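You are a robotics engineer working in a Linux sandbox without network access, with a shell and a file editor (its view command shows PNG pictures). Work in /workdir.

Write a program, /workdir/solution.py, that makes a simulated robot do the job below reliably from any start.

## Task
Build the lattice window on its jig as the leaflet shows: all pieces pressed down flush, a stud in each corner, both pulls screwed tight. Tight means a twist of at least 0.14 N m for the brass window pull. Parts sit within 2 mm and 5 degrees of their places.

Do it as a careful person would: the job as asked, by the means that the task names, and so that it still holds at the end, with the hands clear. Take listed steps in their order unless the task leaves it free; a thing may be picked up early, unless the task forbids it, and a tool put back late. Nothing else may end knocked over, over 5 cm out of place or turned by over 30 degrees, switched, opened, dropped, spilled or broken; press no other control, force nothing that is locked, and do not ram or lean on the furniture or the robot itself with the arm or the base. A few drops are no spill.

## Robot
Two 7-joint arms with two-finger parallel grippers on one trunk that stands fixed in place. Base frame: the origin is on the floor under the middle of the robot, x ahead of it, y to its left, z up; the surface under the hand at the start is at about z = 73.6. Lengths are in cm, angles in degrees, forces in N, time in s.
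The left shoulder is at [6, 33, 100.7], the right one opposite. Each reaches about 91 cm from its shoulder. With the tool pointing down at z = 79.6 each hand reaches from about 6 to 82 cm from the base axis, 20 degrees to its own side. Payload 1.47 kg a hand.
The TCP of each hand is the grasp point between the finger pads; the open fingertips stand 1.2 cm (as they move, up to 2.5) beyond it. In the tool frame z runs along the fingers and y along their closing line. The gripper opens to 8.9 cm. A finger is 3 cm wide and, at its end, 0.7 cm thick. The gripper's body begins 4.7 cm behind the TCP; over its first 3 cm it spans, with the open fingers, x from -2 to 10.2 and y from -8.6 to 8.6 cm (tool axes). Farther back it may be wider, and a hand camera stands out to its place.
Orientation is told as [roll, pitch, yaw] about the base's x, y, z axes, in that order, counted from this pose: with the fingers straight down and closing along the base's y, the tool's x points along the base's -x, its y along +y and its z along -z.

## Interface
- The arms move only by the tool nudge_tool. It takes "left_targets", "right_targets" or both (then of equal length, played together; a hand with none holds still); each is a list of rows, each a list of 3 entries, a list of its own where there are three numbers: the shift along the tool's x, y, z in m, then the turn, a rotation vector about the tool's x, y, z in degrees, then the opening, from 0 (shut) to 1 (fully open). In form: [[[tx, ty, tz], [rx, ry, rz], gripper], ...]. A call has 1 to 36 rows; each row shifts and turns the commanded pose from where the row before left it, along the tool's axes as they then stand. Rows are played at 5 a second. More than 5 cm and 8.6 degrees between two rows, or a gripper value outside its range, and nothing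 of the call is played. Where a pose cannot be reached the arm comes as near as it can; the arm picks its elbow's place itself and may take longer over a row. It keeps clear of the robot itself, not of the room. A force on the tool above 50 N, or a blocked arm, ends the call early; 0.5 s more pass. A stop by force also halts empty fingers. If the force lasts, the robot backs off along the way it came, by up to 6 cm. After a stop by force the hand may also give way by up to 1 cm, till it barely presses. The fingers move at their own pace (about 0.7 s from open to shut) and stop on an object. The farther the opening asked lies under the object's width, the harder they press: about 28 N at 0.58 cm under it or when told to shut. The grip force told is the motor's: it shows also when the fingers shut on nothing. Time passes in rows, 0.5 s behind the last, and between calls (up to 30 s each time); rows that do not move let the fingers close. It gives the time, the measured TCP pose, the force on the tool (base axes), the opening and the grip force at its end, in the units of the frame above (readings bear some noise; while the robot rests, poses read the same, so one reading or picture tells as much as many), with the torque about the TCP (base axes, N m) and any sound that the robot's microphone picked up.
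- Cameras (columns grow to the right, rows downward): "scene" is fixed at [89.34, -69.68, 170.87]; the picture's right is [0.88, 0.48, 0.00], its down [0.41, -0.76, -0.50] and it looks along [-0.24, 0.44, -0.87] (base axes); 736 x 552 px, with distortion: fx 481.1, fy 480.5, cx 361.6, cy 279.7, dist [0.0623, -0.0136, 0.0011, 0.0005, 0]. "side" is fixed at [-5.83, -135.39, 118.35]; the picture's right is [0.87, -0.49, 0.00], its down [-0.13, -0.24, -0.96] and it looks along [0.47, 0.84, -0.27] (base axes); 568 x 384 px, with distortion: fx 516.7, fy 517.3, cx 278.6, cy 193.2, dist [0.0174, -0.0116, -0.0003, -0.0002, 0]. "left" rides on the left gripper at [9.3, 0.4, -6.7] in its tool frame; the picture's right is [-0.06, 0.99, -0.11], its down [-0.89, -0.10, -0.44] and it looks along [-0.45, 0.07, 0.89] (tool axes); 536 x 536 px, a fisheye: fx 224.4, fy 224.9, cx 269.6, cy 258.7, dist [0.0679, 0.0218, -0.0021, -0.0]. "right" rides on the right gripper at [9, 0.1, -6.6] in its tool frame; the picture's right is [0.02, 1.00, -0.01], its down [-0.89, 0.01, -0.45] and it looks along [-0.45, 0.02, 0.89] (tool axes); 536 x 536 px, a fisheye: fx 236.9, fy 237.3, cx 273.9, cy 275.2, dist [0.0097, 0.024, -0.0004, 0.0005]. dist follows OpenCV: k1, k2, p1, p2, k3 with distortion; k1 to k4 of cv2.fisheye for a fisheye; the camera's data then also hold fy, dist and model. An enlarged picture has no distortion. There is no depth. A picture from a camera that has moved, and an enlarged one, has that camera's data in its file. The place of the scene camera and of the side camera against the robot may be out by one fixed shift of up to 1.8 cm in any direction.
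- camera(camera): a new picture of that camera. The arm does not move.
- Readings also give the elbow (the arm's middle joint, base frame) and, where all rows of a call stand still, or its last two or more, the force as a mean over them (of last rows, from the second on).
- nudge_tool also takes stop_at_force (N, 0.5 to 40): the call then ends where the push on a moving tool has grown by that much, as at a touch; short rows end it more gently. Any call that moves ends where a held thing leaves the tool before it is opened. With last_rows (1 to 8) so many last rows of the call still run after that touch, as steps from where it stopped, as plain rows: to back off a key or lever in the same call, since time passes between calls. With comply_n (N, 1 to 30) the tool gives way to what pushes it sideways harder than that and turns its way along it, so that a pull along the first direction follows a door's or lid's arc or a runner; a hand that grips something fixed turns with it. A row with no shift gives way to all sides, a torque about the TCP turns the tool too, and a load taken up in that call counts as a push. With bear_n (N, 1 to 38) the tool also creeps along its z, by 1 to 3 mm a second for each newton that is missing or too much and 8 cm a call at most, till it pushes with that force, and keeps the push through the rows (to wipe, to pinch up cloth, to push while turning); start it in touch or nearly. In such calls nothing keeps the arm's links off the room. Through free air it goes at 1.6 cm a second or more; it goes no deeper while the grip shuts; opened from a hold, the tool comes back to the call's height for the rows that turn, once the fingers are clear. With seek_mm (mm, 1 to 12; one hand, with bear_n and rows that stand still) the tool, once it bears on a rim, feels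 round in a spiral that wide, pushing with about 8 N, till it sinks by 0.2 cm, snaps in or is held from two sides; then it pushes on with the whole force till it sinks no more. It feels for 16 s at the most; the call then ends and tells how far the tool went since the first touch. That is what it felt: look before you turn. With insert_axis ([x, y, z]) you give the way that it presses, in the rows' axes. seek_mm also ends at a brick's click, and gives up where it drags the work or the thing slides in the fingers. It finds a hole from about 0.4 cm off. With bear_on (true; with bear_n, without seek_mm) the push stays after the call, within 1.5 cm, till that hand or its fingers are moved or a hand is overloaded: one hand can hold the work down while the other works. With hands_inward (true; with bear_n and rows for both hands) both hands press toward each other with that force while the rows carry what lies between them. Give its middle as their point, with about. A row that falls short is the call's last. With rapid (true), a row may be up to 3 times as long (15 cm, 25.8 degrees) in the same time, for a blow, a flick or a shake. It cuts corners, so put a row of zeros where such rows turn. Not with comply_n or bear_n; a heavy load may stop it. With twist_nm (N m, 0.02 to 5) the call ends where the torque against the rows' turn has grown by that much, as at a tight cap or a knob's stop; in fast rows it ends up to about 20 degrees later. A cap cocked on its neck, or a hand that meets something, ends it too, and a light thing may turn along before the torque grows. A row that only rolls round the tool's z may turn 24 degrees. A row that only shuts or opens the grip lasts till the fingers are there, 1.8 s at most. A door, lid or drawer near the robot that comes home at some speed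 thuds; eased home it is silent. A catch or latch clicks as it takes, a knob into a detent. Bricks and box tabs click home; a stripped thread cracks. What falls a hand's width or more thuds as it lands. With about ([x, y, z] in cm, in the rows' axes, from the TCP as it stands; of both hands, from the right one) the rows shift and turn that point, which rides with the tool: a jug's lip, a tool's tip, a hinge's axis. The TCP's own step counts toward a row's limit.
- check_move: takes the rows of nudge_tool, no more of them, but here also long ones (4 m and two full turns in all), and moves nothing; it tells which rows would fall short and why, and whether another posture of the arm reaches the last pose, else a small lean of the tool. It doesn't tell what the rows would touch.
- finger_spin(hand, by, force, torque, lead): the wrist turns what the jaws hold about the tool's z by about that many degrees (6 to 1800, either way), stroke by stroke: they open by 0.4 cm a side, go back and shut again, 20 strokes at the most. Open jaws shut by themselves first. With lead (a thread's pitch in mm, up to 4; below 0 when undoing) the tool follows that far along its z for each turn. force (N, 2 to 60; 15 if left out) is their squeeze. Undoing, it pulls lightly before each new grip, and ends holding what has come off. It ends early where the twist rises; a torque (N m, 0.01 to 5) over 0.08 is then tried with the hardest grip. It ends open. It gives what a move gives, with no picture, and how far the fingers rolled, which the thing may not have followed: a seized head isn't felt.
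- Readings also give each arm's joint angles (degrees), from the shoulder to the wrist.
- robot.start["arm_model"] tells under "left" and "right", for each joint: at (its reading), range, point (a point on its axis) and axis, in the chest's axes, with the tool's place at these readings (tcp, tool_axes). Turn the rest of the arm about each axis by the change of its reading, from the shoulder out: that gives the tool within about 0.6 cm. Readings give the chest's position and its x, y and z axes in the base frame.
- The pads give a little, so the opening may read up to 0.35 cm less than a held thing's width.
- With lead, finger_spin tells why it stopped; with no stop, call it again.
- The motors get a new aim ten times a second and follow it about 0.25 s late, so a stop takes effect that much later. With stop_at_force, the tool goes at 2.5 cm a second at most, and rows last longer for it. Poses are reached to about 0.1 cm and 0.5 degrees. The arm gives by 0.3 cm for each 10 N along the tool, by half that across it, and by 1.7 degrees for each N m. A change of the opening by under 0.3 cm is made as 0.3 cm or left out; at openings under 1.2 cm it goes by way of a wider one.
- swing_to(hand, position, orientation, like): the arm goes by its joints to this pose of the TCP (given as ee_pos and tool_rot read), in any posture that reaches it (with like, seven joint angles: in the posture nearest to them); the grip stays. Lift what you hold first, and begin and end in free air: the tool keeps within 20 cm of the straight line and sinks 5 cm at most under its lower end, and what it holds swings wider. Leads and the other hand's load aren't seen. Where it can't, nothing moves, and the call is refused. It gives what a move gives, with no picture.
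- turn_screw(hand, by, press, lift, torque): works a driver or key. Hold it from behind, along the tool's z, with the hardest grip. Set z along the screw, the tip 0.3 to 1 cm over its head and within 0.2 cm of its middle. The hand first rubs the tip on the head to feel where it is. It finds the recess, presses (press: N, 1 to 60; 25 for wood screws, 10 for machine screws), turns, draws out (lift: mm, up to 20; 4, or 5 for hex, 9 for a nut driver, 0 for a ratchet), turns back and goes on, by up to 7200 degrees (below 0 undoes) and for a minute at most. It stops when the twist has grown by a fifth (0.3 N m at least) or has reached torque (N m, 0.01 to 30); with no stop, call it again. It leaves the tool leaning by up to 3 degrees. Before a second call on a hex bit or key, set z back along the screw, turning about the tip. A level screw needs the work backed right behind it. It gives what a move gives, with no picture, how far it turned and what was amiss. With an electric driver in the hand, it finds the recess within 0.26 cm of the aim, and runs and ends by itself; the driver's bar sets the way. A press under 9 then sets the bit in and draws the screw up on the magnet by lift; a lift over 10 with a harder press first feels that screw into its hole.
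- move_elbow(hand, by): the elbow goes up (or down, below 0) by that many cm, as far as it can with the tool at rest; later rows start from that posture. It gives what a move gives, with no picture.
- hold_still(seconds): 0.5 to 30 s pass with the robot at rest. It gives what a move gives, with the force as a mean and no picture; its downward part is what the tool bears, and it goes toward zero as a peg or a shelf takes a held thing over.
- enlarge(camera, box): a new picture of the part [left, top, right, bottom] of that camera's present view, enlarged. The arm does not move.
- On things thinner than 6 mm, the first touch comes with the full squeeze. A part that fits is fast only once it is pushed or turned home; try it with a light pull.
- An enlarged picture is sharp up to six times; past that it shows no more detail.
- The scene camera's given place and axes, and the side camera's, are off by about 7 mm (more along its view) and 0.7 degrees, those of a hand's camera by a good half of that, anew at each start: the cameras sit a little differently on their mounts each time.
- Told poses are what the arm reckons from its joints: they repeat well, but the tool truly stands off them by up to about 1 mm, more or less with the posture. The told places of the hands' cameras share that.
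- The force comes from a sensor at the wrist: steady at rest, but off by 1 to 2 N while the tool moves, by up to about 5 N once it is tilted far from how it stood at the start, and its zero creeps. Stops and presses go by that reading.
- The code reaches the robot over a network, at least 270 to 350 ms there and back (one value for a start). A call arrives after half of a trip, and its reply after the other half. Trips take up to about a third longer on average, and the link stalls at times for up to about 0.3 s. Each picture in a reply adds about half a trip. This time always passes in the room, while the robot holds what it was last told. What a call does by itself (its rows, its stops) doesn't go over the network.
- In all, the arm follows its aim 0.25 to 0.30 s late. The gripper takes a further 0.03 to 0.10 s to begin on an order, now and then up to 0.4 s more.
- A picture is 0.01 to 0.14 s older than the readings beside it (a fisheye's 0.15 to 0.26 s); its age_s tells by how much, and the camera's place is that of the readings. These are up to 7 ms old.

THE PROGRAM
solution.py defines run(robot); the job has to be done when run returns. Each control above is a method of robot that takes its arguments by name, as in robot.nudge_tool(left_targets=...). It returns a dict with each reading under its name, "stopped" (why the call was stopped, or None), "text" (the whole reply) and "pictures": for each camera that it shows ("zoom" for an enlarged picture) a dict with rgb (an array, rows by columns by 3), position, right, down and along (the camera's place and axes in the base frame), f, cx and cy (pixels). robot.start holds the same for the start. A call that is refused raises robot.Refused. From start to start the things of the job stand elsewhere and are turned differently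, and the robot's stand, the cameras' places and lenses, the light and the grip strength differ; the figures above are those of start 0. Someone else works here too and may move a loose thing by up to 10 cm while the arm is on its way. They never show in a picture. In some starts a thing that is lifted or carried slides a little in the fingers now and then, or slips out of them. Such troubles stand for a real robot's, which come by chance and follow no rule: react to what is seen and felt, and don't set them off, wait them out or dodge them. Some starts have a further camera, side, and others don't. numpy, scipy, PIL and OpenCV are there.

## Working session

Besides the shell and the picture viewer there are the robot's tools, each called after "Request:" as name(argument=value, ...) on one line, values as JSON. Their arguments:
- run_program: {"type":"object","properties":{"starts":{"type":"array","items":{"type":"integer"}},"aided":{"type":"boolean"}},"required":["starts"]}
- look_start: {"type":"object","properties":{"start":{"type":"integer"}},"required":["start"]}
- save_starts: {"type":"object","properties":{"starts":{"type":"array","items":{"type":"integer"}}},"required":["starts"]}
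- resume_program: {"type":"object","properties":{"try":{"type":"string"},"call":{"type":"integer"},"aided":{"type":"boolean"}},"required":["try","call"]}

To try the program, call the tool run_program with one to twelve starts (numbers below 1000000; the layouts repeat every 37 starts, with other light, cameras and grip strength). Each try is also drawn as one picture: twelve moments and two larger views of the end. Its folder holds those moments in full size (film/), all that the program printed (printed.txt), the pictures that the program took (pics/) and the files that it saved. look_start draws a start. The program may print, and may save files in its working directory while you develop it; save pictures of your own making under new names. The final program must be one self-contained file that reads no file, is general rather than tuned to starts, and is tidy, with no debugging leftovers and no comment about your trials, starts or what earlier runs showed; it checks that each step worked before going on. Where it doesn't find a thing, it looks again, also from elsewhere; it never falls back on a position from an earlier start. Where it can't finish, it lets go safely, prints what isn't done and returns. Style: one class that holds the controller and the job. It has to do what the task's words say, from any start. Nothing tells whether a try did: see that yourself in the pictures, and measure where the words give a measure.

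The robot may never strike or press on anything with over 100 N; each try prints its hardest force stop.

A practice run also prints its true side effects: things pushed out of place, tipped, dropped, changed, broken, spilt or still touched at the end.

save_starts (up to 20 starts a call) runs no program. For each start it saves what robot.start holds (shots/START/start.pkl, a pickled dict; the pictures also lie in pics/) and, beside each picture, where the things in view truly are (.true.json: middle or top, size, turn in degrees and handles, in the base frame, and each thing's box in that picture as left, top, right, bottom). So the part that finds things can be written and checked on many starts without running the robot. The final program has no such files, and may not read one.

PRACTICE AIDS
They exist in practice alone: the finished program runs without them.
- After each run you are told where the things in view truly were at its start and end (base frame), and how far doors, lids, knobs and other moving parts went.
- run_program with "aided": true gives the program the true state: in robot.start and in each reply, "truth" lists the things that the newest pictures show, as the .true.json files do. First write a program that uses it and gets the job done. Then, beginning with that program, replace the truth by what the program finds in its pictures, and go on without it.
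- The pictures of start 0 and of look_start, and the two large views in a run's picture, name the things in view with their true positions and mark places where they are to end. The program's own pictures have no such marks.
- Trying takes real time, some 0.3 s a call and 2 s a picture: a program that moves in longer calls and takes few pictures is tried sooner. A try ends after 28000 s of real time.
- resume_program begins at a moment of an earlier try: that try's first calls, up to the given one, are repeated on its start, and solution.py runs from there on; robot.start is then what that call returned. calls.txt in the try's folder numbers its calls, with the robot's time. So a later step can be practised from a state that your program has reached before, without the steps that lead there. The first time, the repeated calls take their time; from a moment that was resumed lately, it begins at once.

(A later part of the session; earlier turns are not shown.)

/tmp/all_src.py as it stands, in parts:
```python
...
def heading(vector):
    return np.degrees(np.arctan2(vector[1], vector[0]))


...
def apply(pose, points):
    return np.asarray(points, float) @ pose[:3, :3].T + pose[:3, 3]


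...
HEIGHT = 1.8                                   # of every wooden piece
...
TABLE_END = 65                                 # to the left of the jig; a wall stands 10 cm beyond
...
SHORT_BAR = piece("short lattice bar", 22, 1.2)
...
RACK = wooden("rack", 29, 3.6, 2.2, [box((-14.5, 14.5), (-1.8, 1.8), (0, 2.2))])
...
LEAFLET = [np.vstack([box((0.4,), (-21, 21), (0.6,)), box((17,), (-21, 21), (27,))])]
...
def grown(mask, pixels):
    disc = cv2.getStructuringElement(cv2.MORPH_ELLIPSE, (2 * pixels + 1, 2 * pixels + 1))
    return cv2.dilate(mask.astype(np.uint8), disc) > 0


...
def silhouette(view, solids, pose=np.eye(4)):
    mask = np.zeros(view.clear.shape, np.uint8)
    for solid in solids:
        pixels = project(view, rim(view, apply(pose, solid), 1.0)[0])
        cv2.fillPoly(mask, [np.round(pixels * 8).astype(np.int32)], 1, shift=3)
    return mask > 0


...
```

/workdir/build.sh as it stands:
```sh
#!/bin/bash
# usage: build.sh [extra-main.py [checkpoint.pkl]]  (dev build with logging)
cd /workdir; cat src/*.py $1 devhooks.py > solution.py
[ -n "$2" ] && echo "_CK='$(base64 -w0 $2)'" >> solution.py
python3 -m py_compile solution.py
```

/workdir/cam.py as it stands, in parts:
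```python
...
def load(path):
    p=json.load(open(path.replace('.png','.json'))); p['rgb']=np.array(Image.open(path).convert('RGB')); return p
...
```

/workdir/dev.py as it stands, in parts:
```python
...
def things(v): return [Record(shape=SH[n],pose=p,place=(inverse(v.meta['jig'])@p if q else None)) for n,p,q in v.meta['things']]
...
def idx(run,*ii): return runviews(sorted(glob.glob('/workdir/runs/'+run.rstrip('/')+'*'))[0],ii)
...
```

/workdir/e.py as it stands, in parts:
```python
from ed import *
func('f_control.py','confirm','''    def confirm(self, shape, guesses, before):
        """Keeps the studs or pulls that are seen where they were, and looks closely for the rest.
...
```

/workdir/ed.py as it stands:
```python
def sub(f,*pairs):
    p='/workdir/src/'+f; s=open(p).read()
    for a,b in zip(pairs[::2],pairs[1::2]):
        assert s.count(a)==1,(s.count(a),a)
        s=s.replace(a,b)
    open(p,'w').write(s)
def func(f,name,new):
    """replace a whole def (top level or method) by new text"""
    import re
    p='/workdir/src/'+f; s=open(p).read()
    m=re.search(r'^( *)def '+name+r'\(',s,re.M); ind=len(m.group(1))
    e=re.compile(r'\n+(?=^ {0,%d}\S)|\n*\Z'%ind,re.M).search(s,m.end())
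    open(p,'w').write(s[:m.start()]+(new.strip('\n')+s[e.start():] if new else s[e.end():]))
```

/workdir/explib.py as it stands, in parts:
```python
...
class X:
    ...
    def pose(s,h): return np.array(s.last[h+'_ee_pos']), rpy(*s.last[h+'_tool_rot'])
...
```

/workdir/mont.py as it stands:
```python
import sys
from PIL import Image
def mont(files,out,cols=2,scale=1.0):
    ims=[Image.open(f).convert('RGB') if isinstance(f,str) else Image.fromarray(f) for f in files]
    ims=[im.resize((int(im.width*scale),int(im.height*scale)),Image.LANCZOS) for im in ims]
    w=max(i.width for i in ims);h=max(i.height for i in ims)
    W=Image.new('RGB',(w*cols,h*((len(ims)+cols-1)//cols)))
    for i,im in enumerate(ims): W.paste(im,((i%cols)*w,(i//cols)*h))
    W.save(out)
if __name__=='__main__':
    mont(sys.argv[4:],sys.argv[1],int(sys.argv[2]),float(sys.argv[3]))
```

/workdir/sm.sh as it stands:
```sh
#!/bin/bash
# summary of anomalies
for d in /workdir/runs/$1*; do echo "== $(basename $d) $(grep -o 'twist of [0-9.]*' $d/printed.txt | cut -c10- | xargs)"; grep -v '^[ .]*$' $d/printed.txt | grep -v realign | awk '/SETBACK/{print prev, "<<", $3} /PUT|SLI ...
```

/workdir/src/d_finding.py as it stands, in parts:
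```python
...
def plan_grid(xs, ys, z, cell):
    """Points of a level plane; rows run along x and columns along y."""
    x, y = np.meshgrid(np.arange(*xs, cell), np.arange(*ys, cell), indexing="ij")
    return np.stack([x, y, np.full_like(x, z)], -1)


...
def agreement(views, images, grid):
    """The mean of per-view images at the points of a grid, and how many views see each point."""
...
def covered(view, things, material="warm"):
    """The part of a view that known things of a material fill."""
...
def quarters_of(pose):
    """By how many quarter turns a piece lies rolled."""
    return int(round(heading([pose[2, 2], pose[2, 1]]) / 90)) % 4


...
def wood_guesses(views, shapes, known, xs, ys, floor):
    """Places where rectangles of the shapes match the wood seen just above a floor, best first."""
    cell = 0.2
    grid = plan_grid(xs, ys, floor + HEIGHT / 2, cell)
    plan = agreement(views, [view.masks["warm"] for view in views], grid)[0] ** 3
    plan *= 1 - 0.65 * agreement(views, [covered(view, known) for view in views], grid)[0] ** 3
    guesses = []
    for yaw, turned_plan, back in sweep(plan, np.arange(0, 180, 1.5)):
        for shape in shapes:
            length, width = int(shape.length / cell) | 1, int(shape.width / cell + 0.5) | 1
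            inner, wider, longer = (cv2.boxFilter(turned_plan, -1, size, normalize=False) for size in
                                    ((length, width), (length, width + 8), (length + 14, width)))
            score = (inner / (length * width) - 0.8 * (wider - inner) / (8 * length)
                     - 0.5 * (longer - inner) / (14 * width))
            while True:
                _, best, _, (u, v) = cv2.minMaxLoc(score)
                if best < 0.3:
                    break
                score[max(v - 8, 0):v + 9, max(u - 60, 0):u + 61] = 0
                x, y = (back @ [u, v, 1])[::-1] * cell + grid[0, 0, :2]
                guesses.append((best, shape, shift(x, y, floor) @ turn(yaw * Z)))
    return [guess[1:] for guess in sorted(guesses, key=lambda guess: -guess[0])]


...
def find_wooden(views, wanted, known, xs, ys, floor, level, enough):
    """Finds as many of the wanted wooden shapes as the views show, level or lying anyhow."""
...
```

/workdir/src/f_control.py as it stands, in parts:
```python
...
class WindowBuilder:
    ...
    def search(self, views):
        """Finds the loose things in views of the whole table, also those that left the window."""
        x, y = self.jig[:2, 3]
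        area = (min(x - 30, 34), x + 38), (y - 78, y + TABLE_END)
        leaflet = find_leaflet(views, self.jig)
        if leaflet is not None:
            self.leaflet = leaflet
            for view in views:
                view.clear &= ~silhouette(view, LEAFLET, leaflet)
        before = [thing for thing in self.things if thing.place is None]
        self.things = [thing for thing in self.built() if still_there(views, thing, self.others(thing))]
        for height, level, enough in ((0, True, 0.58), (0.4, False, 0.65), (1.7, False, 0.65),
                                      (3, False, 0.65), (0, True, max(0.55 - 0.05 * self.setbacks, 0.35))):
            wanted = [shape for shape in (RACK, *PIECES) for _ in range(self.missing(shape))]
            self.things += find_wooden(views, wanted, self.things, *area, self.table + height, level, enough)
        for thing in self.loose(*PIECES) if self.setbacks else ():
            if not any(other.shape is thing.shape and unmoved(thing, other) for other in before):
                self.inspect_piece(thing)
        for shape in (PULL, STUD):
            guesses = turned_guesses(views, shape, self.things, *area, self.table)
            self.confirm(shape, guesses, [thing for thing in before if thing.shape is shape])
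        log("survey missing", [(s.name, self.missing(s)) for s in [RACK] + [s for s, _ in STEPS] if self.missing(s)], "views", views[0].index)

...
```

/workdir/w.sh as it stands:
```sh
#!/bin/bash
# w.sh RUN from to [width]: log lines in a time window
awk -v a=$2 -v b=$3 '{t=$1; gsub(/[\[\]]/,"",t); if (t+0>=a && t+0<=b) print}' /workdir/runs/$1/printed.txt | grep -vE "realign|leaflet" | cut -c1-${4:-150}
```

View /workdir/m1.png

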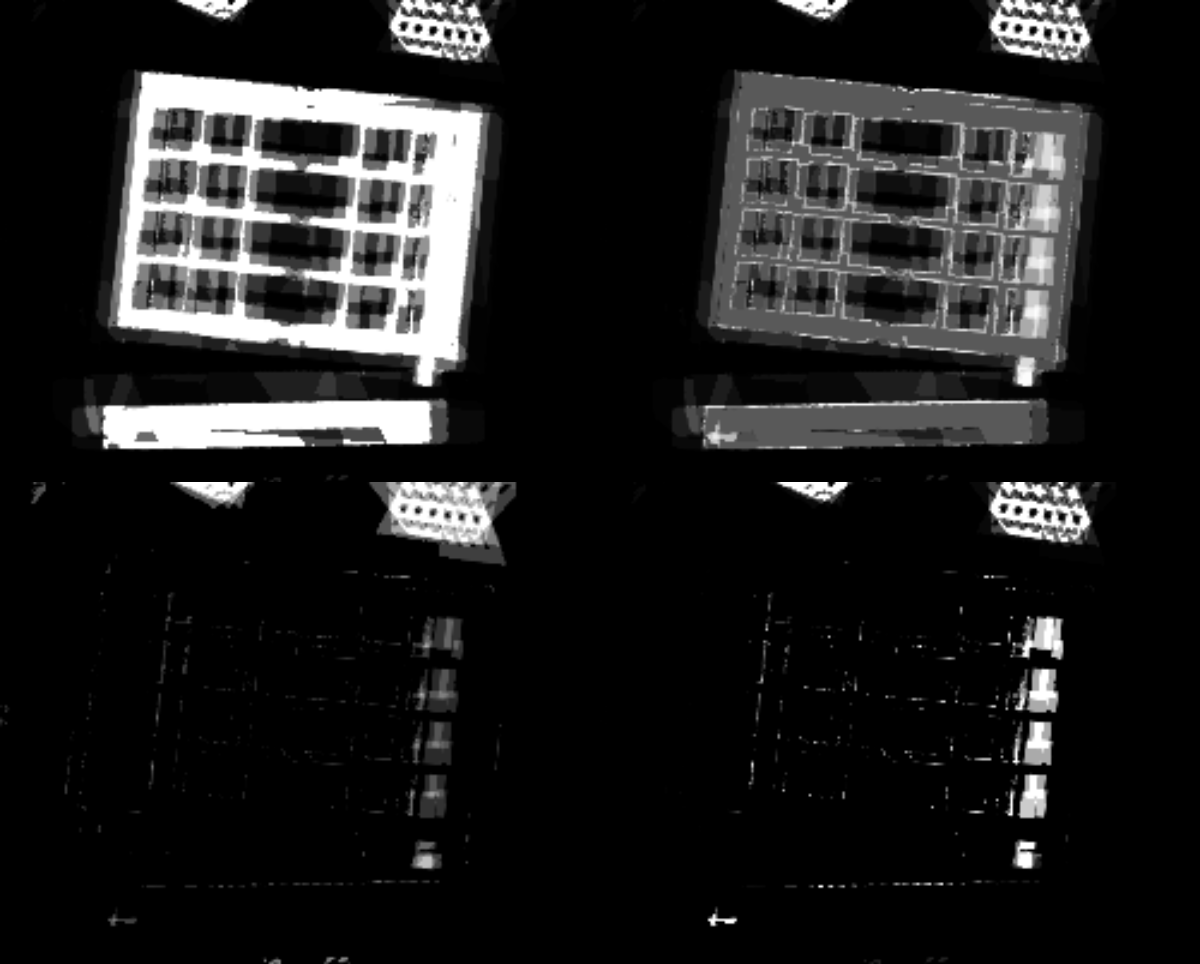

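```bash
cd /workdir && cat > /tmp/e1.py <<'EOF'
from ed import *
sub('d_finding.py','''    """Places where rectangles of the shapes match the wood seen just above a floor, best first."""
    cell = 0.2
    grid = plan_grid(xs, ys, floor + HEIGHT / 2, cell)
    plan = agreement(views, [view.masks["warm"] for view in views], grid)[0] ** 3
    plan *= 1 - 0.65 * agreement(views, [covered(view, known) for view in views], grid)[0] ** 3
''','''    """Places where rectangles of the shapes match unknown wood just above a floor, best first."""
    cell = 0.2
    grid = plan_grid(xs, ys, floor + HEIGHT / 2, cell)
    unknown = [view.masks["warm"] & ~grown(covered(view, known), 2) for view in views]
    plan = agreement(views, [view.masks["warm"] for view in views], grid)[0] ** 3
    plan *= np.clip(4 * agreement(views, unknown, grid)[0], 0.2, 1)
''','if best < 0.3:','if best < 0.2:')
EOF
PYTHONPATH=/workdir python3 /tmp/e1.py; cat > t22.py <<'EOF'
from dev import *
import time,sys
for first in (141,151,161,171):
    V=idx('057_start116',*range(first,first+10))
    m=V[0].meta; jig=m['jig']; table=m['table']
    for v in V: v.clear &= ~silhouette(v, LEAFLET, m['leaflet'])
    T=things(V[-1])
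    known=[t for t in T if t.place is not None or t.shape is RACK]
    x,y=jig[:2,3]
    area=(min(x-30,34),x+38),(y-78,y+TABLE_END)
    for h,level,enough in ((0,True,.58),(0.4,False,.65),(1.7,False,.65),(3,False,.65)):
        t=time.time()
        F=find_wooden(V,[SHORT_BAR],known,*area,table+h,level,enough)
        print(first,h,round(time.time()-t,1),[(apply(f.pose,0.9*Z),heading(f.pose[:3,0]),quarters_of(f.pose),f.pose[2,:3]) for f in F])
EOF
python3 t22.py
```

```text
141 0 0.9 []
141 0.4 0.9 []
  wood short lattice bar [ 54.08 -26.92  78.47] 175.46 [0.77 0.7  0.99 0.69 0.57 0.6  0.32 0.67]
141 1.7 1.6 [(array([ 54.15, -26.02,  78.48]), np.float64(175.45725110362918), 1, array([-0.  ,  1.  ,  0.01]))]
  wood short lattice bar [ 54.02 -26.9   78.54] 175.58 [0.86 0.91 0.98 0.89 0.75 0.41 0.46 0.8 ]
141 3 1.6 [(array([ 54.09, -26.01,  78.51]), np.float64(175.5795355936129), 1, array([-0.  ,  1.  , -0.04]))]
  wood short lattice bar [ 56.59 -24.17  74.87] 175.05 [0.14]
  wood short lattice bar [86.63  1.13 74.87] 159.0 [0.01]
151 0 1.0 []
  wood short lattice bar [86.79  2.32 75.13] 159.7 [0.01 0.01 0.01 0.01 0.01 0.02 0.02 0.02]
151 0.4 1.1 []
  wood short lattice bar [ 53.97 -27.03  78.45] 175.38 [0.92 0.89 0.98 0.8  0.7  0.67 0.43 0.53]
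151 1.7 1.6 [(array([ 54.05, -26.14,  78.58]), np.float64(175.38226256280657), 1, array([0.  , 0.99, 0.14]))]
  wood short lattice bar [ 54.   -26.96  78.68] 175.42 [0.85 0.93 0.98 0.88 0.89 0.84 0.67 0.61]
151 3 1.6 [(array([ 54.07, -26.06,  78.65]), np.float64(175.42215415823253), 1, array([-0.01,  1.  , -0.03]))]
161 0 0.9 []
161 0.4 0.9 []
  wood short lattice bar [ 54.05 -26.89  78.47] 175.38 [0.61 0.82 0.98 0.78 0.69 0.58 0.37 0.71]
161 1.7 1.6 [(array([ 54.13, -25.99,  78.46]), np.float64(175.38379558754207), 1, array([-0.01,  1.  , -0.01]))]
  wood short lattice bar [ 54.05 -26.89  78.48] 175.39 [0.83 0.84 0.98 0.87 0.81 0.47 0.54 0.84]
161 3 1.6 [(array([ 54.13, -25.99,  78.47]), np.float64(175.39465130065057), 1, array([-0.01,  1.  , -0.01]))]
  wood short lattice bar [77.12  5.04 74.87] 148.5 [0.]
  wood short lattice bar [77.75  3.84 74.87] 171.26 [0.01]
  wood short lattice bar [ 56.82 -26.95  74.87] 175.15 [0.28]
171 0 1.1 []
  wood short lattice bar [76.64  4.6  75.23] 150.0 [0. 0. 0. 0. 0. 0. 0. 0.]
  wood short lattice bar [76.73  3.68 75.34] 171.18 [0.01 0.01 0.01 0.01 0.01 0.01 0.01 0.01]
  wood short lattice bar [ 56.31 -26.51  77.1 ] 175.16 [0.67 0.82 0.71 0.8  0.71 0.78 0.78 0.41]
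171 0.4 2.7 [(array([ 56.35, -26.03,  77.86]), np.float64(175.1561402644689), 0, array([0.  , 0.53, 0.85]))]
  wood short lattice bar [ 54.07 -26.89  78.48] 175.44 [0.88 0.98 0.98 0.9  0.82 0.76 0.51 0.7 ]
171 1.7 1.6 [(array([ 54.15, -25.99,  78.52]), np.float64(175.44177305249337), 1, array([-0.  ,  1.  ,  0.04]))]
  wood short lattice bar [ 54.07 -26.89  78.49] 175.43 [0.78 0.98 0.98 0.82 0.83 0.61 0.57 0.76]
171 3 1.6 [(array([ 54.15, -25.99,  78.52]), np.float64(175.43497228354673), 1, array([-0.  ,  1.  ,  0.03]))]
```

```bash
cd /workdir && cat src/g_pieces.py
```

```text
    # ------------------------------------------------------------ planning

    def obstacles(self, *ignored):
        things = [thing for thing in self.things if all(thing is not other for other in ignored)]
        return np.array(jig_prisms(self.jig) + [part for thing in things for part in prisms_of(thing)])

    def others(self, thing):
        return [other for other in self.things if other is not thing]

    def built(self):
        return [thing for thing in self.things if thing.place is not None]

    def loose(self, *shapes):
        return [thing for shape in shapes for thing in self.things
                if thing.shape is shape and thing.place is None]

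    def free(self, shape):
        """The places that still wait for a shape."""
        return [place for kind, places in STEPS if kind is shape for place in places
                if all(thing.place is not place for thing in self.things)]

    def missing(self, shape):
        return (1 if shape is RACK else len(self.free(shape))) - len(self.loose(shape))

    def on_jig(self, thing):
        points = corners_of(thing.shape, inverse(self.jig) @ thing.pose)
        return ((np.abs(points[:, :2]) < [12.2, 16.2]).all(1) & (points[:, 2] > 0)).mean() > 0.25

    def perched(self, thing):
        """Whether a piece lies on something other than the table."""
        return apply(thing.pose, HEIGHT / 2 * Z)[2] > self.table + 1.5

    def strain(self, hand, pose):
        """A cost that grows near the limits of the arm, and is infinite beyond them.

        The leaflet, the wall and the other, parked hand count as limits.
        """
        stretch = self.stretch(hand, pose)
        if not 17 < stretch < 64:
            return np.inf
        shoulder = apply(inverse(pose), self.shoulder(hand))
        twist, bend = abs(heading(-shoulder)), np.degrees(np.arccos(-shoulder[2] / norm(shoulder)))
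        to_parked = PARKING * [1, -HANDS[hand], 1] - apply(pose, [0 * Z, -24.7 * Z])
        if (twist > 150 or bend < 25 or norm(to_parked[:, :2], axis=1).min() < 21
                or self.headroom(pose, hand_points(4.0))[:2].min() < 1):
            return np.inf
        return 0.25 * max(0, stretch - 61.5) ** 2 + 0.03 * max(0, twist - 110) + 0.15 * max(0, 38 - bend)

    def best_opening(self, pose, width, obstacles, spares=(1.6, 1.1, 0.7, 0.45)):
        """The opening that leaves the fingers the most play at a grasp, and that play."""
        options = []
        for spare in spares:
            opening = round(width + spare, 2)
            points = apply(pose, hand_points(opening))
            floor = points[:, 2].min() - self.table + 0.15
            options.append((min(gap_to(obstacles, points), spare / 2, floor, 0.5), opening))
            if options[-1][0] >= min(spare / 2, 0.5):
                break
        return max(options)[::-1]

    def whim(self):
        """A random cost that makes the robot try other ways after setbacks."""
        return self.chance.uniform(0, max(self.setbacks - 1, 0))

    def piece_grasps(self, thing, leans=(0,)):
        """The ways in which either hand can take a piece as it lies.

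        A grasp's reach is the tool's pose on the lying thing, its hold the pose on the gripped one.
        """
        shape, obstacles, grasps = thing.shape, self.obstacles(thing), []
        quarters = quarters_of(thing.pose)
        lying = inverse(rolled(shape, np.eye(4), quarters))
        width, height = (HEIGHT, shape.width) if quarters % 2 else (shape.width, HEIGHT)
        depths = (1.35, 0.95, 0.65) if shape.length > 25 else (1.05, 0.65)
        for along, yaw, pitch, lean in itertools.product(shape.teeth, (0, 180), (0, 10, 19, 28), leans):
            slant = round(height * np.sin(np.radians(lean)), 1)
            aslant = lying @ shift(0, slant / 2, 0) @ tipped(shape, np.eye(4), lean)
            pose = thing.pose @ aslant @ bar_grasp(along, yaw, pitch, 1.0, height)
            strains = {hand: self.strain(hand, pose) for hand in HANDS}
            for depth in depths if min(strains.values()) < np.inf else ():
                grip = bar_grasp(along, yaw, pitch, depth, height)
                reach, hold = aslant @ grip, lying @ grip
                opening, play = self.best_opening(thing.pose @ reach, width + abs(slant), obstacles)
                cost = (0.12 * abs(along) + 0.04 * pitch + 0.2 * abs(lean) + 2.5 * (depths[0] - depth)
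                        + 40 * max(0, 0.45 - play) ** 2 + self.sight_cost(shape, hold) + self.whim())
                grasps += [Record(hand=hand, reach=reach, hold=hold, width=width, opening=opening,
                                  cost=cost + strain)
                           for hand, strain in strains.items() if play > 0.04 and strain < np.inf]
                if play >= 0.45:
                    break
        if not grasps and leans == (0,):
            return self.piece_grasps(thing, (-28, -19, -10, 10, 19, 28))
        grasps.sort(key=lambda grasp: grasp.cost)
        return self.relays(shape, grasps, quarters) if quarters else grasps

    def relays(self, shape, grasps, quarters):
        """The ways to take a rolled piece the right way up, in the air, from the hand that lifts it."""
        relays, points = [], hand_points(5.0)[::2]
        for first, along, yaw, pitch in itertools.product(grasps[:16], shape.teeth, (0, 180), (0, 10, 22)):
            hand, hold = "left" if first.hand == "right" else "right", bar_grasp(along, yaw, pitch, 1.05)
            if abs(along - apply(first.hold, 2 * Z)[0]) > 19:
                continue
            if cdist(apply(hold, points), apply(first.hold, points)).min() < 5:
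                continue
            meetings = []
            for spin, side in itertools.product((0, -25, 25, 180, 155, 205), (1, -1)):
                meeting = (shift(48, 0, self.table + 19) @ turn(spin * Z)
                           @ turn(side * (90 if quarters == 2 else 45) * X)
                           @ shift(-(along + first.hold[0, 3]) / 2, 0, 0))
                poses = {first.hand: meeting @ first.hold, hand: meeting @ hold}
                if all(pose[1, 2] * HANDS[name] < -0.4 and pose[2, 2] < 0.1 for name, pose in poses.items()):
                    meetings.append((sum(self.strain(*item) for item in poses.items()), meeting))
            strain, meeting = min(meetings, key=operator.itemgetter(0), default=(np.inf, None))
            if strain < np.inf:
                cost = first.cost + strain + 0.12 * abs(along) + 0.04 * pitch + self.sight_cost(shape, hold)
                relays.append(Record(hand=hand, hold=hold, width=shape.width, cost=cost,
                                     first=first, meeting=meeting))
        return sorted(relays, key=lambda relay: relay.cost)

    def sight_cost(self, shape, hold):
        """A cost for holding a short piece such that the camera can't well see its end."""
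        return 0.06 * max(0, self.end_view("right", shape, hold) - 15) * (shape.length < 25)

    def piece_plan(self, shape, grasps, place):
        """The best of the grasps to set a piece into a place, tipped if the place is far off."""
        best = Record(cost=np.inf)
        for grasp in grasps:
            if grasp.cost >= best.cost:
                break
            for end in (place, place @ turn(180 * Z)):
                for lean in (0, 7, 13, 19, 25, 30) if shape.length > 25 else (0,):
                    target = tipped(shape, end, lean * np.sign(end[0, 1]))
                    pose = self.jig @ target @ grasp.hold
                    cost = grasp.cost + 0.13 * lean + self.strain(grasp.hand, raised(pose, 1))
                    if cost < best.cost:
                        best = Record(cost=cost, grasp=grasp, place=place, target=target, lean=lean)
        return best

    def next_piece(self, shape):
        """Shares the free places out among the loose pieces, and gives the easiest move.

        A piece that lies on something comes first. One that no hand can both lift
        and place is laid on top of the lattice, for the other hand to fetch.
        """
        things, places = self.loose(shape), self.free(shape)
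        grasps = [self.piece_grasps(thing) for thing in things]
        plans = [[self.piece_plan(shape, ways, place) for place in places] for ways in grasps]
        costs = np.array([[min(plan.cost, 30) + 0.0005 * norm(thing.pose - self.jig @ place) ** 2
                           - 40 * self.perched(thing) + 100 * (not ways)
                           for plan, place in zip(row, places)]
                          for row, thing, ways in zip(plans, things, grasps)])
        row, column = min(zip(*linear_sum_assignment(costs)), key=lambda pair: costs[pair])
        plan = plans[row][column]
        if plan.cost > 12 and shape.length < 25 and not self.on_jig(things[row]):
            stage = min((shift(0, y, HEIGHT) for y in LONG_TEETH[1:-1]),
                        key=lambda stage: abs((self.jig @ stage)[1, 3]))
            detour = self.piece_plan(shape, grasps[row], stage)
            if detour.cost + 8 < plan.cost:
                plan, detour.place = detour, None
        return things[row], plan

    # ------------------------------------------------------------ the wooden pieces

    def sight_loose(self, hand, thing):
        """Looks at a thing from just above it; gives its pose, or None if it isn't there."""
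        shape, others = thing.shape, self.others(thing)
        if shape.turned:
            view = self.look(hand, head_of(thing), 90)
            image = evidence_at(view, shape, others, head_of(thing))
            pose, score = track_turned(view, image, shape, thing.pose)
            sharp = score > (0.55 if norm(pose - thing.pose) < 0.2 else 0.8)
            head = apply(thing.pose, shape.solids[-1])
            inside = silhouette(view, [head[head[:, 2] > head_of(thing)[2]]])
            filled = (image[inside] > -0.5).sum() > (0.85 - 0.04 * self.setbacks) * inside.sum()
        else:
            view = self.look(hand)
            pose, score = fit_wooden([view], shape, thing.pose, others)
            log("  ENDS", end_error(view, shape, pose, others)) if end_error(view, shape, pose, others) > 1.5 else None
            if end_error(view, shape, pose, others) > 2.5 + 0.4 * self.setbacks ** 2:
                return None
            sharp = score > 0.6
            filled = self.setbacks and fill_of([view], shape, thing.pose) > 0.98 - 0.03 * self.setbacks
        log("  seen", (pose - thing.pose)[:3, 3], turn_of(inverse(thing.pose) @ pose), score, filled) if score < 0.85 or norm((pose - thing.pose)[:3, 3]) > 0.2 else None
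        return pose if sharp else thing.pose if filled else None

    def end_view(self, hand, shape, hold):
        """How far off the vertical a hand's camera sees the nearer end of a held piece."""
        camera = (hold @ self.mount[hand])[:3, 3]
        return min(angle_between(camera - [end * shape.length / 2, 0, HEIGHT], Z) for end in (1, -1))

    def take(self, thing, grasp):
        """Comes down on a thing with two looks on the way, grips it and lifts it."""
        hand = grasp.hand
        log("take", thing.shape.name, hand, apply(grasp.reach, 2.5 * Z), round(angle_between((thing.pose @ grasp.reach)[:3, 2], -Z)), grasp.opening)
        self.use(hand)
        self.opening[hand] = grasp.opening
        stopped = self.travel(hand, backed(thing.pose @ grasp.reach, 6.5))
        seen = None if stopped else self.sight_loose(hand, thing)
        if seen is None:
            return False
        thing.pose, pose = seen, seen @ grasp.reach
        if self.settle(hand, backed(pose, 2.2)) or self.sight_loose(hand, thing) is None:
            return False
        stopped = self.line(hand, pose, 0.4, rest=1, stop_at_force=5)
        held = False
        if not stopped or norm((self.tool(hand) - pose)[:3, 3]) < 0.25:
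            self.grip(hand, 0.0)
            held = self.holds(grasp)
            if not held:
                self.grip(hand, max(self.reading[hand + "_width"] + 0.5, grasp.opening))
        log("  closed", (stopped or "")[:60], self.reading[hand + "_width"], (self.tool(hand) - pose)[:3, 3])
        lifts = [backed(self.aim[hand], rise) for rise in (0.3, 0.8, 1.5, 2.5, 3.7, 5)]
        return not self.play(hand, lifts) and held

    def hand_over(self, thing, relay):
        """Passes a held piece to the other hand, which so holds it the right way up."""
        giver, hand, shape = relay.first.hand, relay.hand, thing.shape
        hold = self.sight_held_piece(giver, self.look(giver), thing, relay.first.hold)
        goal = relay.meeting @ relay.hold
        self.opening[hand] = shape.width + 2.5
        if (self.travel(giver, relay.meeting @ hold, clearance=17, load=corners_of(shape, inverse(hold)))
                or self.travel(hand, goal @ shift(0, 0, -9), clearance=17)
                or self.line(hand, goal, 0.5, rest=1, stop_at_force=8)
                or abs(self.grip(hand, 0.0) - shape.width) > 0.4):
            giver, hand = hand, giver
        log("  handed", hand, self.reading["stopped"], [self.reading[h + k] for h in HANDS for k in ("_width", "_contact_force")])
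        self.grip(giver, 5.0)
        self.line(giver, self.aim[giver] @ shift(0, 0, -9))
        self.active = giver
        self.use(hand)
        return hand == relay.hand

    def add_piece(self, shape):
        """Moves one loose piece of a shape on towards its place; tells whether that worked."""
        thing, plan = self.next_piece(shape)
        log("plan", shape.name, plan.cost, *((plan.target[:3, 3], plan.lean) if plan.cost < np.inf else ()))
        if plan.cost == np.inf:
            self.drag(thing)
            return self.forget(thing)
        if quarters_of(thing.pose):
            held = self.take(thing, plan.grasp.first) and self.hand_over(thing, plan.grasp)
        else:
            held = self.take(thing, plan.grasp)
        done = held and self.set_piece(thing, plan) and (plan.place is None or self.press_piece(thing))
        return done or self.forget(thing)

    def forget(self, thing):
        """Drops what is known of a thing after a failed move, and reports that failure."""
        self.things = self.others(thing)
        self.forgotten.append(thing)
        return False

    def holds(self, grasp):
        return -0.25 < self.reading[grasp.hand + "_width"] - grasp.width < 0.45

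    def sight_jig(self, view, hidden):
        """The jig's pose as this view shows it, from its guides and the pieces already on it."""
        built = self.built()
        loose = [thing for thing in self.things if thing.place is None or thing.shape.turned]
        hidden = hidden | grown(covered(view, loose) | covered(view, loose, "dark"), 3)
        sights = [(view, GUIDES, hidden | grown(covered(view, built), 2))]
        solids = [apply(thing.place, solid) for thing in built if not thing.shape.turned
                  for solid in thing.shape.solids]
        if solids:
            sights.append((view, Record(solids=solids, material="warm", spacing=0.4), hidden))
        jig, share = fit_outlines(sights, self.jig, [0.2, 0.2, 0.02, 0.1, 0.1, 0.3], (0.35, 0.2, 0.12))
        log("  jig seen", (jig - self.jig)[:3, 3], turn_of(inverse(self.jig) @ jig), share)
        return jig if share > 0.45 else self.jig

    def sight_held_piece(self, hand, view, thing, hold):
        """How the hand truly holds a piece, which may have slid or swung in the fingers."""
        shape = thing.shape
        sights = [(view, shape, grown(covered(view, self.others(thing)), 1))]
        guess = view.tool @ inverse(hold)
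        pose, share = fit_outlines(sights, guess, [0.3, 0, 0, 0, 0, 0.5], (0.6, 0.3, 0.15))
        log("  in hand", (hold @ inverse(view.tool) @ pose)[:3, 3], turn_of(hold @ inverse(view.tool) @ pose), share)
        if share > 0.8:
            slid = abs((inverse(guess) @ pose)[0, 3])
            return inverse(pose) @ view.tool if slid > 0.012 * self.end_view(hand, shape, hold) else hold
        for slide, swing in itertools.product((0, -1, 1), (0, -5, 5, -11, 11)):
            guess = view.tool @ shift(slide, 0, 2) @ turn(swing * Y) @ shift(0, 0, -2) @ inverse(hold)
            fit = fit_outlines(sights, guess, [0.6, 0.05, 0.3, 0.5, 4, 0.5], (0.6, 0.4, 0.25, 0.12))
            pose, share = max((pose, share), fit, key=lambda fit: fit[1])
        log("  SLID", (hold @ inverse(view.tool) @ pose)[:3, 3], turn_of(hold @ inverse(view.tool) @ pose), share)
        return inverse(pose) @ view.tool if share > 0.8 else hold

    def set_piece(self, thing, plan):
        """Carries a held piece over its place, lines it up by sight, lowers it and lets go."""
        hand, hold, shape = plan.grasp.hand, plan.grasp.hold, thing.shape
        long = shape.length > 25
        hover = 1.6 if long else 2.4
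        over = raised(self.jig @ plan.target @ hold, hover + 2)
        if self.travel(hand, over, step=3.0, load=corners_of(shape, inverse(hold))):
            return False
        for attempt in range(3):
            if not self.holds(plan.grasp):
                return False
            view = self.look(hand)
            hold = self.sight_held_piece(hand, view, thing, plan.grasp.hold)
            thing.pose = view.tool @ inverse(hold)
            stray = self.chance.uniform(-0.1, 0.1, 2) * (attempt + self.setbacks > 1)
            goal = self.sight_jig(view, ~view.clear) @ shift(*stray, 0) @ plan.target @ hold
            self.settle(hand, raised(goal, hover))
            if not self.holds(plan.grasp):
                return False
            self.line(hand, raised(goal, -0.1), 0.2, stop_at_force=8 if long else 5)
            left = (self.tool(hand) - goal)[2, 3] if long else self.seek(hand, goal, 0.3)
            log("  lowered", "left", left, (self.tool(hand) - goal)[:2, 3], self.reading[hand + "_contact_force"], self.reading.get("sound"))
            if left < 0.6 or attempt == 2:
                break
            self.line(hand, raised(goal, hover + 1), 1.0, rest=2)
        held = self.holds(plan.grasp)
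        self.release(hand, shape.width + (1.5 if plan.lean else 0.9))
        if held:
            thing.place, thing.pose = plan.place, self.jig @ plan.target
            self.place_jig(self.jig)
        return held

    def seek(self, hand, goal, enough):
        """Bears down and feels round until a held part sinks in; gives the height left to the goal."""
        idle, down = self.force(hand), (-goal[2, :3]).tolist()
        for _ in range(3):
            if (self.tool(hand) - goal)[2, 3] > enough:
                before = (self.tool(hand) - goal)[:3, 3] # log
                if not self.play(hand, [self.aim[hand]] * 2, bear_n=8, seek_mm=5, insert_axis=down):
                    self.relax(hand, idle)
                log("  SOUGHT", before, (self.tool(hand) - goal)[:3, 3], (self.reading["stopped"] or "")[30:40], self.force(hand) - idle)
        return (self.tool(hand) - goal)[2, 3]

    def relax(self, hand, idle):
        """Gives way until the hand hardly pushes on anything."""
        for _ in range(5):
            push = self.force(hand) - idle
            if norm(push) > 2.5:
                self.play(hand, [shift(*push / max(norm(push) / 0.7, 18)) @ self.aim[hand]] * 2)
                self.aim[hand] = self.tool(hand)

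    def release(self, hand, opening, rise=3.0):
        self.grip(hand, opening)
        self.line(hand, backed(self.aim[hand], rise), 0.8)

    def fingertips_on(self, frame, points, obstacles, room):
        """The easiest hand, and its pose in a level frame, to set shut fingertips on one of the points."""
        options, pitches = [(np.inf, None, None)], (0, 10, 20, 30, 38)
        for hand, point, yaw, pitch in itertools.product(HANDS, points, range(0, 360, 30), pitches):
            pose = tool_pose(point, yaw, pitch) @ shift(1.4 if pitch else 0, 0, -tip_depth(0))
            strain = self.strain(hand, frame @ pose)
            if strain < np.inf and gap_to(obstacles, apply(frame @ pose, hand_points(0.0))) > room:
                swing = norm(turn_of(inverse(self.aim[hand]) @ frame @ pose))
                cost = 0.002 * pitch ** 2 + 0.01 * swing + 0.3 * norm(point[:2]) + 2 * (hand != self.active)
                options.append((strain + cost, hand, pose))
        return min(options, key=operator.itemgetter(0))[1:]

    def press(self, thing, point):
        """Presses shut fingertips on a point of a built-in part; gives how proud of it they stop.

        A part that sticks in its seat is pressed harder, one that lies on top of it is not.
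        """
        obstacles = np.array([part for part in self.obstacles(thing)
                              if part[7] > apply(thing.pose, point)[2] + 0.1] + jig_prisms(self.jig))
        hand, pose = self.fingertips_on(thing.pose, [point], obstacles, 0.4)
        if hand is None:
            return np.nan
        self.use(hand)
        pose = thing.pose @ pose
        self.opening[hand] = 0.0
        self.travel(hand, raised(pose, 1.8))
        for force in (12, 25):
            self.line(hand, raised(pose, -0.5 - force / 7), 0.35, stop_at_force=force)
            proud = apply(self.tool(hand), hand_points(0.0))[:, 2].min() - apply(thing.pose, point)[2]
            log("  press", hand, apply(thing.place, point), "pitch", angle_between(pose[:3, 2], -Z), "proud", proud, self.reading[hand + "_contact_force"], self.reading.get("sound")) if abs(proud) > 0.07 or thing.shape.turned else None
            if not 0.08 < proud < (1.2 if thing.shape is STUD else 0.4):
                break
        self.line(hand, raised(self.aim[hand], 2), 1.0)
        return proud

    def drag(self, thing):
        """Slides a thing that no hand can grasp into the open, under shut fingertips."""
        shape, obstacles = thing.shape, self.obstacles(thing)
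        corners = corners_of(shape, thing.pose)
        middle = head_of(thing) if shape.turned else apply(thing.pose, HEIGHT / 2 * Z)
        along = thing.pose[:3, 2 if shape.turned else 0]
        frame = shift(*middle[:2], corners[:, 2].max()) @ turn(heading(along) * Z)

        def worth(move):
            gaps = [gap_to(obstacles, corners + share * move) for share in (0.25, 0.5, 0.75, 1)]
            remote = norm((middle + move - self.jig[:3, 3] + 5 * X) * [1, 0.5, 0])
            tips_over = shape.width < 1.5 and norm(np.cross(along, move)) > 0.3 * norm(move)
            return (min(gaps[-1], 1.5) + 5 * min(0, *gaps) - 0.7 * tips_over
                    - 0.1 * (0.5 * norm(move) + remote + self.whim()))

        move = max((distance * (frame @ turn(yaw * Z))[:3, 0]
                    for distance in (1.5, 2.5, 4, 5.5) for yaw in np.arange(0, 360, 7.5)), key=worth)
        points = box((0,) if shape.turned else shape.teeth, (0, -0.4, 0.4), (0,))
        hand, pose = self.fingertips_on(frame, points, obstacles, 0.15)
        log("DRAG", shape.name, middle, move, hand)
        if hand is None:
            return
        self.use(hand)
        self.opening[hand] = 0.0
        self.travel(hand, raised(frame @ pose, 1.5))
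        self.line(hand, raised(frame @ pose, -1.5), 0.2, stop_at_force=3)
        self.line(hand, shift(*move) @ self.aim[hand], 0.15, rest=1, bear_n=3)
        log("  dragged", self.reading[hand + "_contact_force"], (self.tool(hand) - frame @ pose)[:3, 3])
        self.line(hand, raised(self.aim[hand], 2), 0.4)

    def press_piece(self, thing):
        """Presses a piece down near both ends; tells whether it is flush there."""
        ends = [[sign * (thing.shape.length / 2 - 3.5), 0, HEIGHT] for sign in (1, -1)]
        return not any(abs(self.press(thing, end)) > FLUSH for end in ends)
```

```bash
cd /workdir && cat > /tmp/e1.py <<'EOF'
from ed import *
sub('f_control.py','''        for height, level, enough in ((0, True, 0.58), (0.4, False, 0.65), (1.7, False, 0.65),
                                      (3, False, 0.65), (0, True, max(0.55 - 0.05 * self.setbacks, 0.35))):
''','''        askew = [(height, False, enough) for enough in (0.88, 0.65) for height in (0.4, 1.7, 3)]
        lenient = max(0.55 - 0.05 * self.setbacks, 0.35)
        for height, level, enough in ((0, True, 0.58), *askew, (0, True, lenient)):
''')
EOF
PYTHONPATH=/workdir python3 /tmp/e1.py; cat x_go.py x_roll.py devhooks.py mkck.py; python3 mkck.py 057_start116 1151
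```

```text
def run(robot):
    b = restore(robot)
    b.setbacks = 1
    b.survey()
    for _ in range(1):
        if not b.build_on(): break
    b.finish()


def tip_over(b, thing, angle):
    g = [g for g in b.piece_grasps(thing)]
    g = g[0] if not quarters_of(thing.pose) else g[0].first
    b.take(thing, g)
    hand = g.hand
    m = apply(thing.pose, 0.9 * Z)
    along = thing.pose[:3, 0] * np.sign(thing.pose[0, 0])
    goal = shift(*m) @ turn(angle * along) @ shift(*-m) @ thing.pose @ g.hold
    b.line(hand, raised(goal, 6), 1.5); b.line(hand, raised(goal, 3.2), 0.5, stop_at_force=5)
    b.grip(hand, 4); b.line(hand, b.aim[hand] @ shift(0, 0, -4), 1); b.line(hand, raised(b.aim[hand], 6))
    b.things = b.others(thing)

def run(robot):
    b = WindowBuilder(robot)
    for hand in HANDS: b.park(hand)
    b.locate_jig(); b.survey()
    for shape, sign in ((LONG_BAR, 1), (SHORT_BAR, -1), (SHORT_BAR, 1)):
        t = max(b.loose(shape), key=lambda t: sign * t.pose[1, 3])
        tip_over(b, t, sign * 50)
    b.setbacks = 1; b.survey()
    checkpoint(b, "rolled")
    for shape, places in STEPS[:4]:
        if not all(b.build_in(shape) for _ in places): break
    b.finish()


import pickle as _pk, os as _os
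np.set_printoptions(precision=2, suppress=True, linewidth=200, legacy="1.25")
_B = []
_V = []
def log(*a):
    print("[%.0f]" % (_B[0].reading["clock"] if _B else 0), *[round(x, 2) if isinstance(x, float) else x for x in a])
def keep(b, view):
    if not _B: _B.append(b)
    _V.append(dict(pose=view.pose, told=view.told, tool=view.tool, clear=np.packbits(view.clear), clock=b.reading["clock"], f=view.lens["f"], cx=view.lens["cx"],
                   jig=b.jig, table=b.table, things=[(t.shape.name, t.pose, t.place is not None) for t in b.things], err=dict(b.mount_error), leaflet=b.leaflet))
    view.index = len(_V) - 1
_run = run
_J = []
_play = WindowBuilder.play
def _logged(self, hand, poses, **o):
    r = _play(self, hand, poses, **o)
    _J.append([self.reading["clock"], HANDS[hand], *self.reading[hand + "_joint angles"], *self.reading[hand + "_elbow"], *self.reading[hand + "_ee_pos"]])
    return r
WindowBuilder.play = _logged
def run(robot):
    try:
        _run(robot)
    finally:
        _pk.dump(_J, open("joints.pkl", "wb"))
        _pk.dump(_V, open("views.pkl", "wb"))
    print(" " * 2450 + ".") if len(_V) > 30 else None
def checkpoint(b, name):
    d = {k: v for k, v in b.__dict__.items() if k not in ("robot", "reading", "lens", "things")}
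    d["things"] = [(t.shape.name, t.pose, t.place, getattr(t, "rough", None)) for t in b.things]
    _pk.dump(d, open("ck_%s.pkl" % name, "wb")); log("CHECKPOINT", name, b.reading["clock"])
def restore(robot):
    import base64
    b = WindowBuilder(robot); d = _pk.loads(base64.b64decode(_CK)); _B.append(b)
    S = {s.name: (s, p) for s, p in STEPS + [(RACK, [])]}
    d["things"] = [Record(shape=S[n][0], pose=p, rough=r, place=None if q is None else [x for x in S[n][1] if np.allclose(x, q, atol=0.5)][0]) for n, p, q, r in d["things"]]
    b.__dict__.update(d); return b
"""mkck.py RUN clock -> ck.pkl from the first logged view after that clock; prints the call to resume at"""
from dev import *
import sys,re
run='/workdir/runs/'+sys.argv[1]; t=float(sys.argv[2])
V=pickle.load(open(run+'/views.pkl','rb')); m=[v for v in V if v['clock']>=t][0]
jf={}
for l in open(run+'/printed.txt'):
    g=re.search(r'calibrated (\w+) \[(.*?)\] (\S+)',l)
    if g: jf[g[1]]=shift(*np.array(g[2].split(),float))@turn(float(g[3])*Z)
d=dict(jig=m['jig'],table=m['table'],leaflet=m['leaflet'],mount_error=m['err'],jig_for=jf,active=min(jf,key=lambda h:norm(jf[h]-m['jig'])),
       things=[(n,p,inverse(m['jig'])@p if q else None,None) for n,p,q in m['things']])
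pickle.dump(d,open('/workdir/ck.pkl','wb'))
print([l.strip() for l in open(run+'/calls.txt') if float(l.split()[1])<=t+0.6][-1], d['active'])
642 1151.6 s enlarge right
```

```bash
cd /workdir && ./sm.sh 057 2>&1 | cut -c1-220 | head -120; grep -c elbow runs/057*/printed.txt
```

```text
== 057_start111 0.44 0.22
[1116]   seen [-0.59  0.36  0.  ] [-0.  0. -0.] 0.6 False << 1
== 057_start112 0.24 0.24
[878]   STOP the pose is out of reach [ 53.87 -67.93   9.59] [ 1.41 -0.34  0.16] << 1
== 057_start113 0.30 0.23
== 057_start114 0.24 0.29
[539]   lowered left 0.63 [0.05 0.05] [-0.9, -0.4, 0.5] None
[732]   SLID [0.   0.   0.04] [-0.    0.53  0.02] 1.0
[946]   STOP stopped in row 6 (right hand): the held thing left the tool; the commanded po << 1
== 057_start116 
[190] survey missing [('pull', 1)] views 7
[722]   STOP stopped in row 1 (right hand): the held thing left the tool; the commanded po << 1
[1010]   STOP stopped in row 11 (right hand): the held thing left the tool; the commanded  << 1
[1150]   STOP stopped in row 5 (right hand): the held thing left the tool; the commanded p << 1
[1188] survey missing [('short lattice bar', 1)] views 141
[1232] survey missing [('short lattice bar', 1)] views 151
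[1232] survey missing [('short lattice bar', 1)] views 151 << 2
[1279] survey missing [('short lattice bar', 1)] views 161
[1327] survey missing [('short lattice bar', 1)] views 171
[1327] survey missing [('short lattice bar', 1)] views 171 << 3
[1371] survey missing [('short lattice bar', 1)] views 181
[1414] survey missing [('short lattice bar', 1)] views 191
[1414] survey missing [('short lattice bar', 1)] views 191 << 4
[1462] survey missing [('short lattice bar', 1)] views 201
== 057_start126 0.23 0.30
[744]   STOP stopped in row 5 (right hand): the held thing left the tool; the commanded po << 1
[868]   SLID [-0.09  0.06 -0.1 ] [-0.18  1.47  0.24] 1.0
[912]   SLID [-0.14  0.06 -0.09] [-0.17  1.5   0.29] 1.0
== 057_start128 0.35 0.30
[631]   SLID [ 0.72  0.04 -0.03] [-0.06  1.11  0.48] 1.0
[695]   SLID [-0.35 -0.   -0.49] [0.03 7.96 0.23] 0.88
[746]   SLID [ 0.21 -0.04  0.1 ] [ 0.12 -0.19  0.43] 1.0
[823]   SLID [ 0.22 -0.04  0.08] [0.11 0.39 0.43] 1.0
[1144] DRAG stud [ 53.44 -20.84  74.93] [-0.21  5.5   0.  ] None
[1144] DRAG stud [ 53.44 -20.84  74.93] [-0.21  5.5   0.  ] None << 1
== 057_start135 0.27 0.35
== 057_start59 0.41 0.24
[218] survey missing [('short lattice bar', 1)] views 7
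[260] survey missing [('short lattice bar', 2)] views 35
[717]   ENDS 4.633301
[717]   ENDS 4.633301 << 1
[776] survey missing [('short lattice bar', 2)] views 79
[868]   ENDS 4.6467776
[868]   ENDS 4.6467776 << 2
[912] survey missing [('short lattice bar', 1)] views 113
[984]   ENDS 2.3031251
[1046]   ENDS 8.726465
[1046]   ENDS 8.726465 << 1
[1110] survey missing [('rack', 1)] views 142
[1186]   ENDS 2.0113282
[1192]   ENDS 7.766309
== 057_start89 0.37 0.33
[297]   ENDS 1.6916016
runs/057_start111/printed.txt:15
runs/057_start112/printed.txt:29
runs/057_start113/printed.txt:7
runs/057_start114/printed.txt:23
runs/057_start116/printed.txt:63
runs/057_start126/printed.txt:17
runs/057_start128/printed.txt:20
runs/057_start135/printed.txt:18
runs/057_start59/printed.txt:81
runs/057_start89/printed.txt:23
```

```bash
cd /workdir && ./build.sh x_go.py ck.pkl; grep -n "1150\|1151" runs/057_start116/calls.txt | head; cat > t23.py <<'EOF'
import pickle,glob,numpy as np,re,sys
np.set_printoptions(precision=0,suppress=True,linewidth=200)
for r in sorted(glob.glob('runs/%s_*'%sys.argv[1])):
    J=np.array(pickle.load(open(r+'/joints.pkl','rb')))
    V=pickle.load(open(r+'/views.pkl','rb')); jig=V[-1]['jig']; inv=np.linalg.inv(jig)
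    L=J[J[:,1]==1]
    e=(L[:,9:12]@inv[:3,:3].T+inv[:3,3])
    k=e[:,1].argmax()
    t=open(r+'/printed.txt').read()
    print(r[5:],'elbow max y in jig',round(e[k,1]),'t',round(L[k,0]),'| max|J1|',np.abs(J[:,2]).max().round(),'max|J3|',np.abs(J[:,4]).max().round(),'UNWIND',t.count('UNWIND'),'reach',t.count('out of reach'),'realign',t.count('realign'),'elbow',t.count('  elbow'),'end',round(J[-1,0]))
EOF
python3 t23.py 057; grep -h "  elbow" runs/057*/printed.txt | grep -v "\] $" | cut -c1-250 | head; ./w.sh 057_start128 1050 1260 200
```

```text
641:641 1151.3 s nudge_tool
642:642 1151.6 s enlarge
1150:1150 1949.2 s enlarge
1151:1151 1949.8 s enlarge
057_start111 elbow max y in jig 52 t 882 | max|J1| 78.0 max|J3| 59.0 UNWIND 0 reach 0 realign 4 elbow 15 end 1703
057_start112 elbow max y in jig 57 t 187 | max|J1| 124.0 max|J3| 133.0 UNWIND 0 reach 1 realign 2 elbow 29 end 1684
057_start113 elbow max y in jig 48 t 882 | max|J1| 84.0 max|J3| 48.0 UNWIND 0 reach 0 realign 1 elbow 7 end 1572
057_start114 elbow max y in jig 47 t 168 | max|J1| 131.0 max|J3| 148.0 UNWIND 0 reach 0 realign 3 elbow 23 end 1779
057_start116 elbow max y in jig 59 t 81 | max|J1| 82.0 max|J3| 93.0 UNWIND 0 reach 0 realign 10 elbow 63 end 1974
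057_start126 elbow max y in jig 61 t 86 | max|J1| 86.0 max|J3| 62.0 UNWIND 0 reach 0 realign 4 elbow 17 end 1630
057_start128 elbow max y in jig 55 t 1834 | max|J1| 81.0 max|J3| 75.0 UNWIND 0 reach 0 realign 6 elbow 20 end 1837
057_start135 elbow max y in jig 51 t 244 | max|J1| 120.0 max|J3| 109.0 UNWIND 0 reach 0 realign 10 elbow 18 end 1640
057_start59 elbow max y in jig 54 t 1124 | max|J1| 135.0 max|J3| 150.0 UNWIND 2 reach 0 realign 4 elbow 81 end 2185
057_start89 elbow max y in jig 58 t 987 | max|J1| 69.0 max|J3| 76.0 UNWIND 0 reach 0 realign 3 elbow 23 end 1599
[1051]   beside -0.03 True [-0.2  0.4  0.1]
[1053]   in hand [ 0.01 -0.01 -0.03] [-0.06  0.04  0.  ] 0.97 
[1058]   lowered [ 0.07 -0.04  0.98] of 1.23 [-0.3, 0.5, -0.1]
[1061]   SOUGHT [ 0.07 -0.04  0.98] [ 0.1  -0.02 -0.13] it sank an [-0.3  0.1  0.3]
[1069]   press left [-9.8  13.8   3.25] pitch 0.0 proud -0.1 [-0.6, 0.5, 0.8] None
[1073] move stud 1.41 from [ 46.   -11.56  76.05] [0. 0. 1.] to [ 76.15 -25.28  75.82] [0. 0. 1.] 0.27 3.3
[1073] take stud right [-0.78 -0.45  1.4 ] 0 2.8
[1086]   seen [ 0.04 -0.32  0.  ] [0. 0. 0.] 0.89 True
[1100]   closed  1.58 [-0.03 -0.03 -0.01]
[1107]   hole [-0.14 -0.23  0.08] 1.0 view 96
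[1113]   beside -0.1 True [ 1.5 -0.9  0.1]
[1115]   in hand [-0.05  0.04 -0.02] [-0.28  0.27  0.  ] 0.94 
[1122]   lowered [-0.03 -0.01  0.9 ] of 1.23 [1.7, -0.9, -0.5]
[1131]   SOUGHT [-0.03 -0.01  0.9 ] [-0.22 -0.12 -0.06]  it sank a [-0.5  0.1  1.2]
[1140]   press right [  9.8  -13.8    3.25] pitch 10.0 proud -0.08 [1.6, -0.9, 0.6] None
[1144] DRAG stud [ 53.44 -20.84  74.93] [-0.21  5.5   0.  ] None
[1144] SETBACK 1
[1159]   elbow right [20.3, -32.1, -45.7, 154.4, -26.3, 27.9, -4.3] -> [4.5, -26.6, -28.2, 155.3, -6.0, 25.3, -18.9] 
[1197]   elbow right [0.9, -30.2, -65.0, 167.9, -18.9, 14.8, -45.4] -> [-17.3, -20.5, -34.5, 167.1, 29.6, 16.2, -78.9] 
[1202] inspect stud [ 43.35 -48.2    0.82] [ 0.32  0.95 -0.06] 0.84 views 108 
[1202] survey missing [] views 98
[1202] move stud 16.85 from [ 43.35 -48.2   74.86] [ 0.32  0.95 -0.06] to [ 70.41 -30.56  74.96] [-0.5  -0.87  0.  ] 0 3.3
[1202] take stud right [0.6 0.  2. ] 3 3.3
[1220]   closed  1.58 [-0.02  0.02 -0.05]
[1236]   lowered [ 0.01 -0.02 -0.02] of 1.5 [1.5, -0.8, -0.1]
[1241]   elbow right [-30.7, 52.8, 45.1, 81.8, -39.8, 62.0, -38.0] -> [-17.3, 45.5, 24.3, 83.2, -20.7, 55.9, -47.7] 
[1252] inspect stud [ 69.45 -32.33   0.73] [-0.47 -0.88 -0.  ] 0.81 views 113 ALT
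[1255] move stud 8.37 from [ 69.45 -32.33  74.84] [-0.47 -0.88 -0.  ] to [76.86  2.37 76.61] [0. 0. 1.] 0.94 3.3
[1255] take stud right [-0.74  0.    1.48] 60 3.3
```

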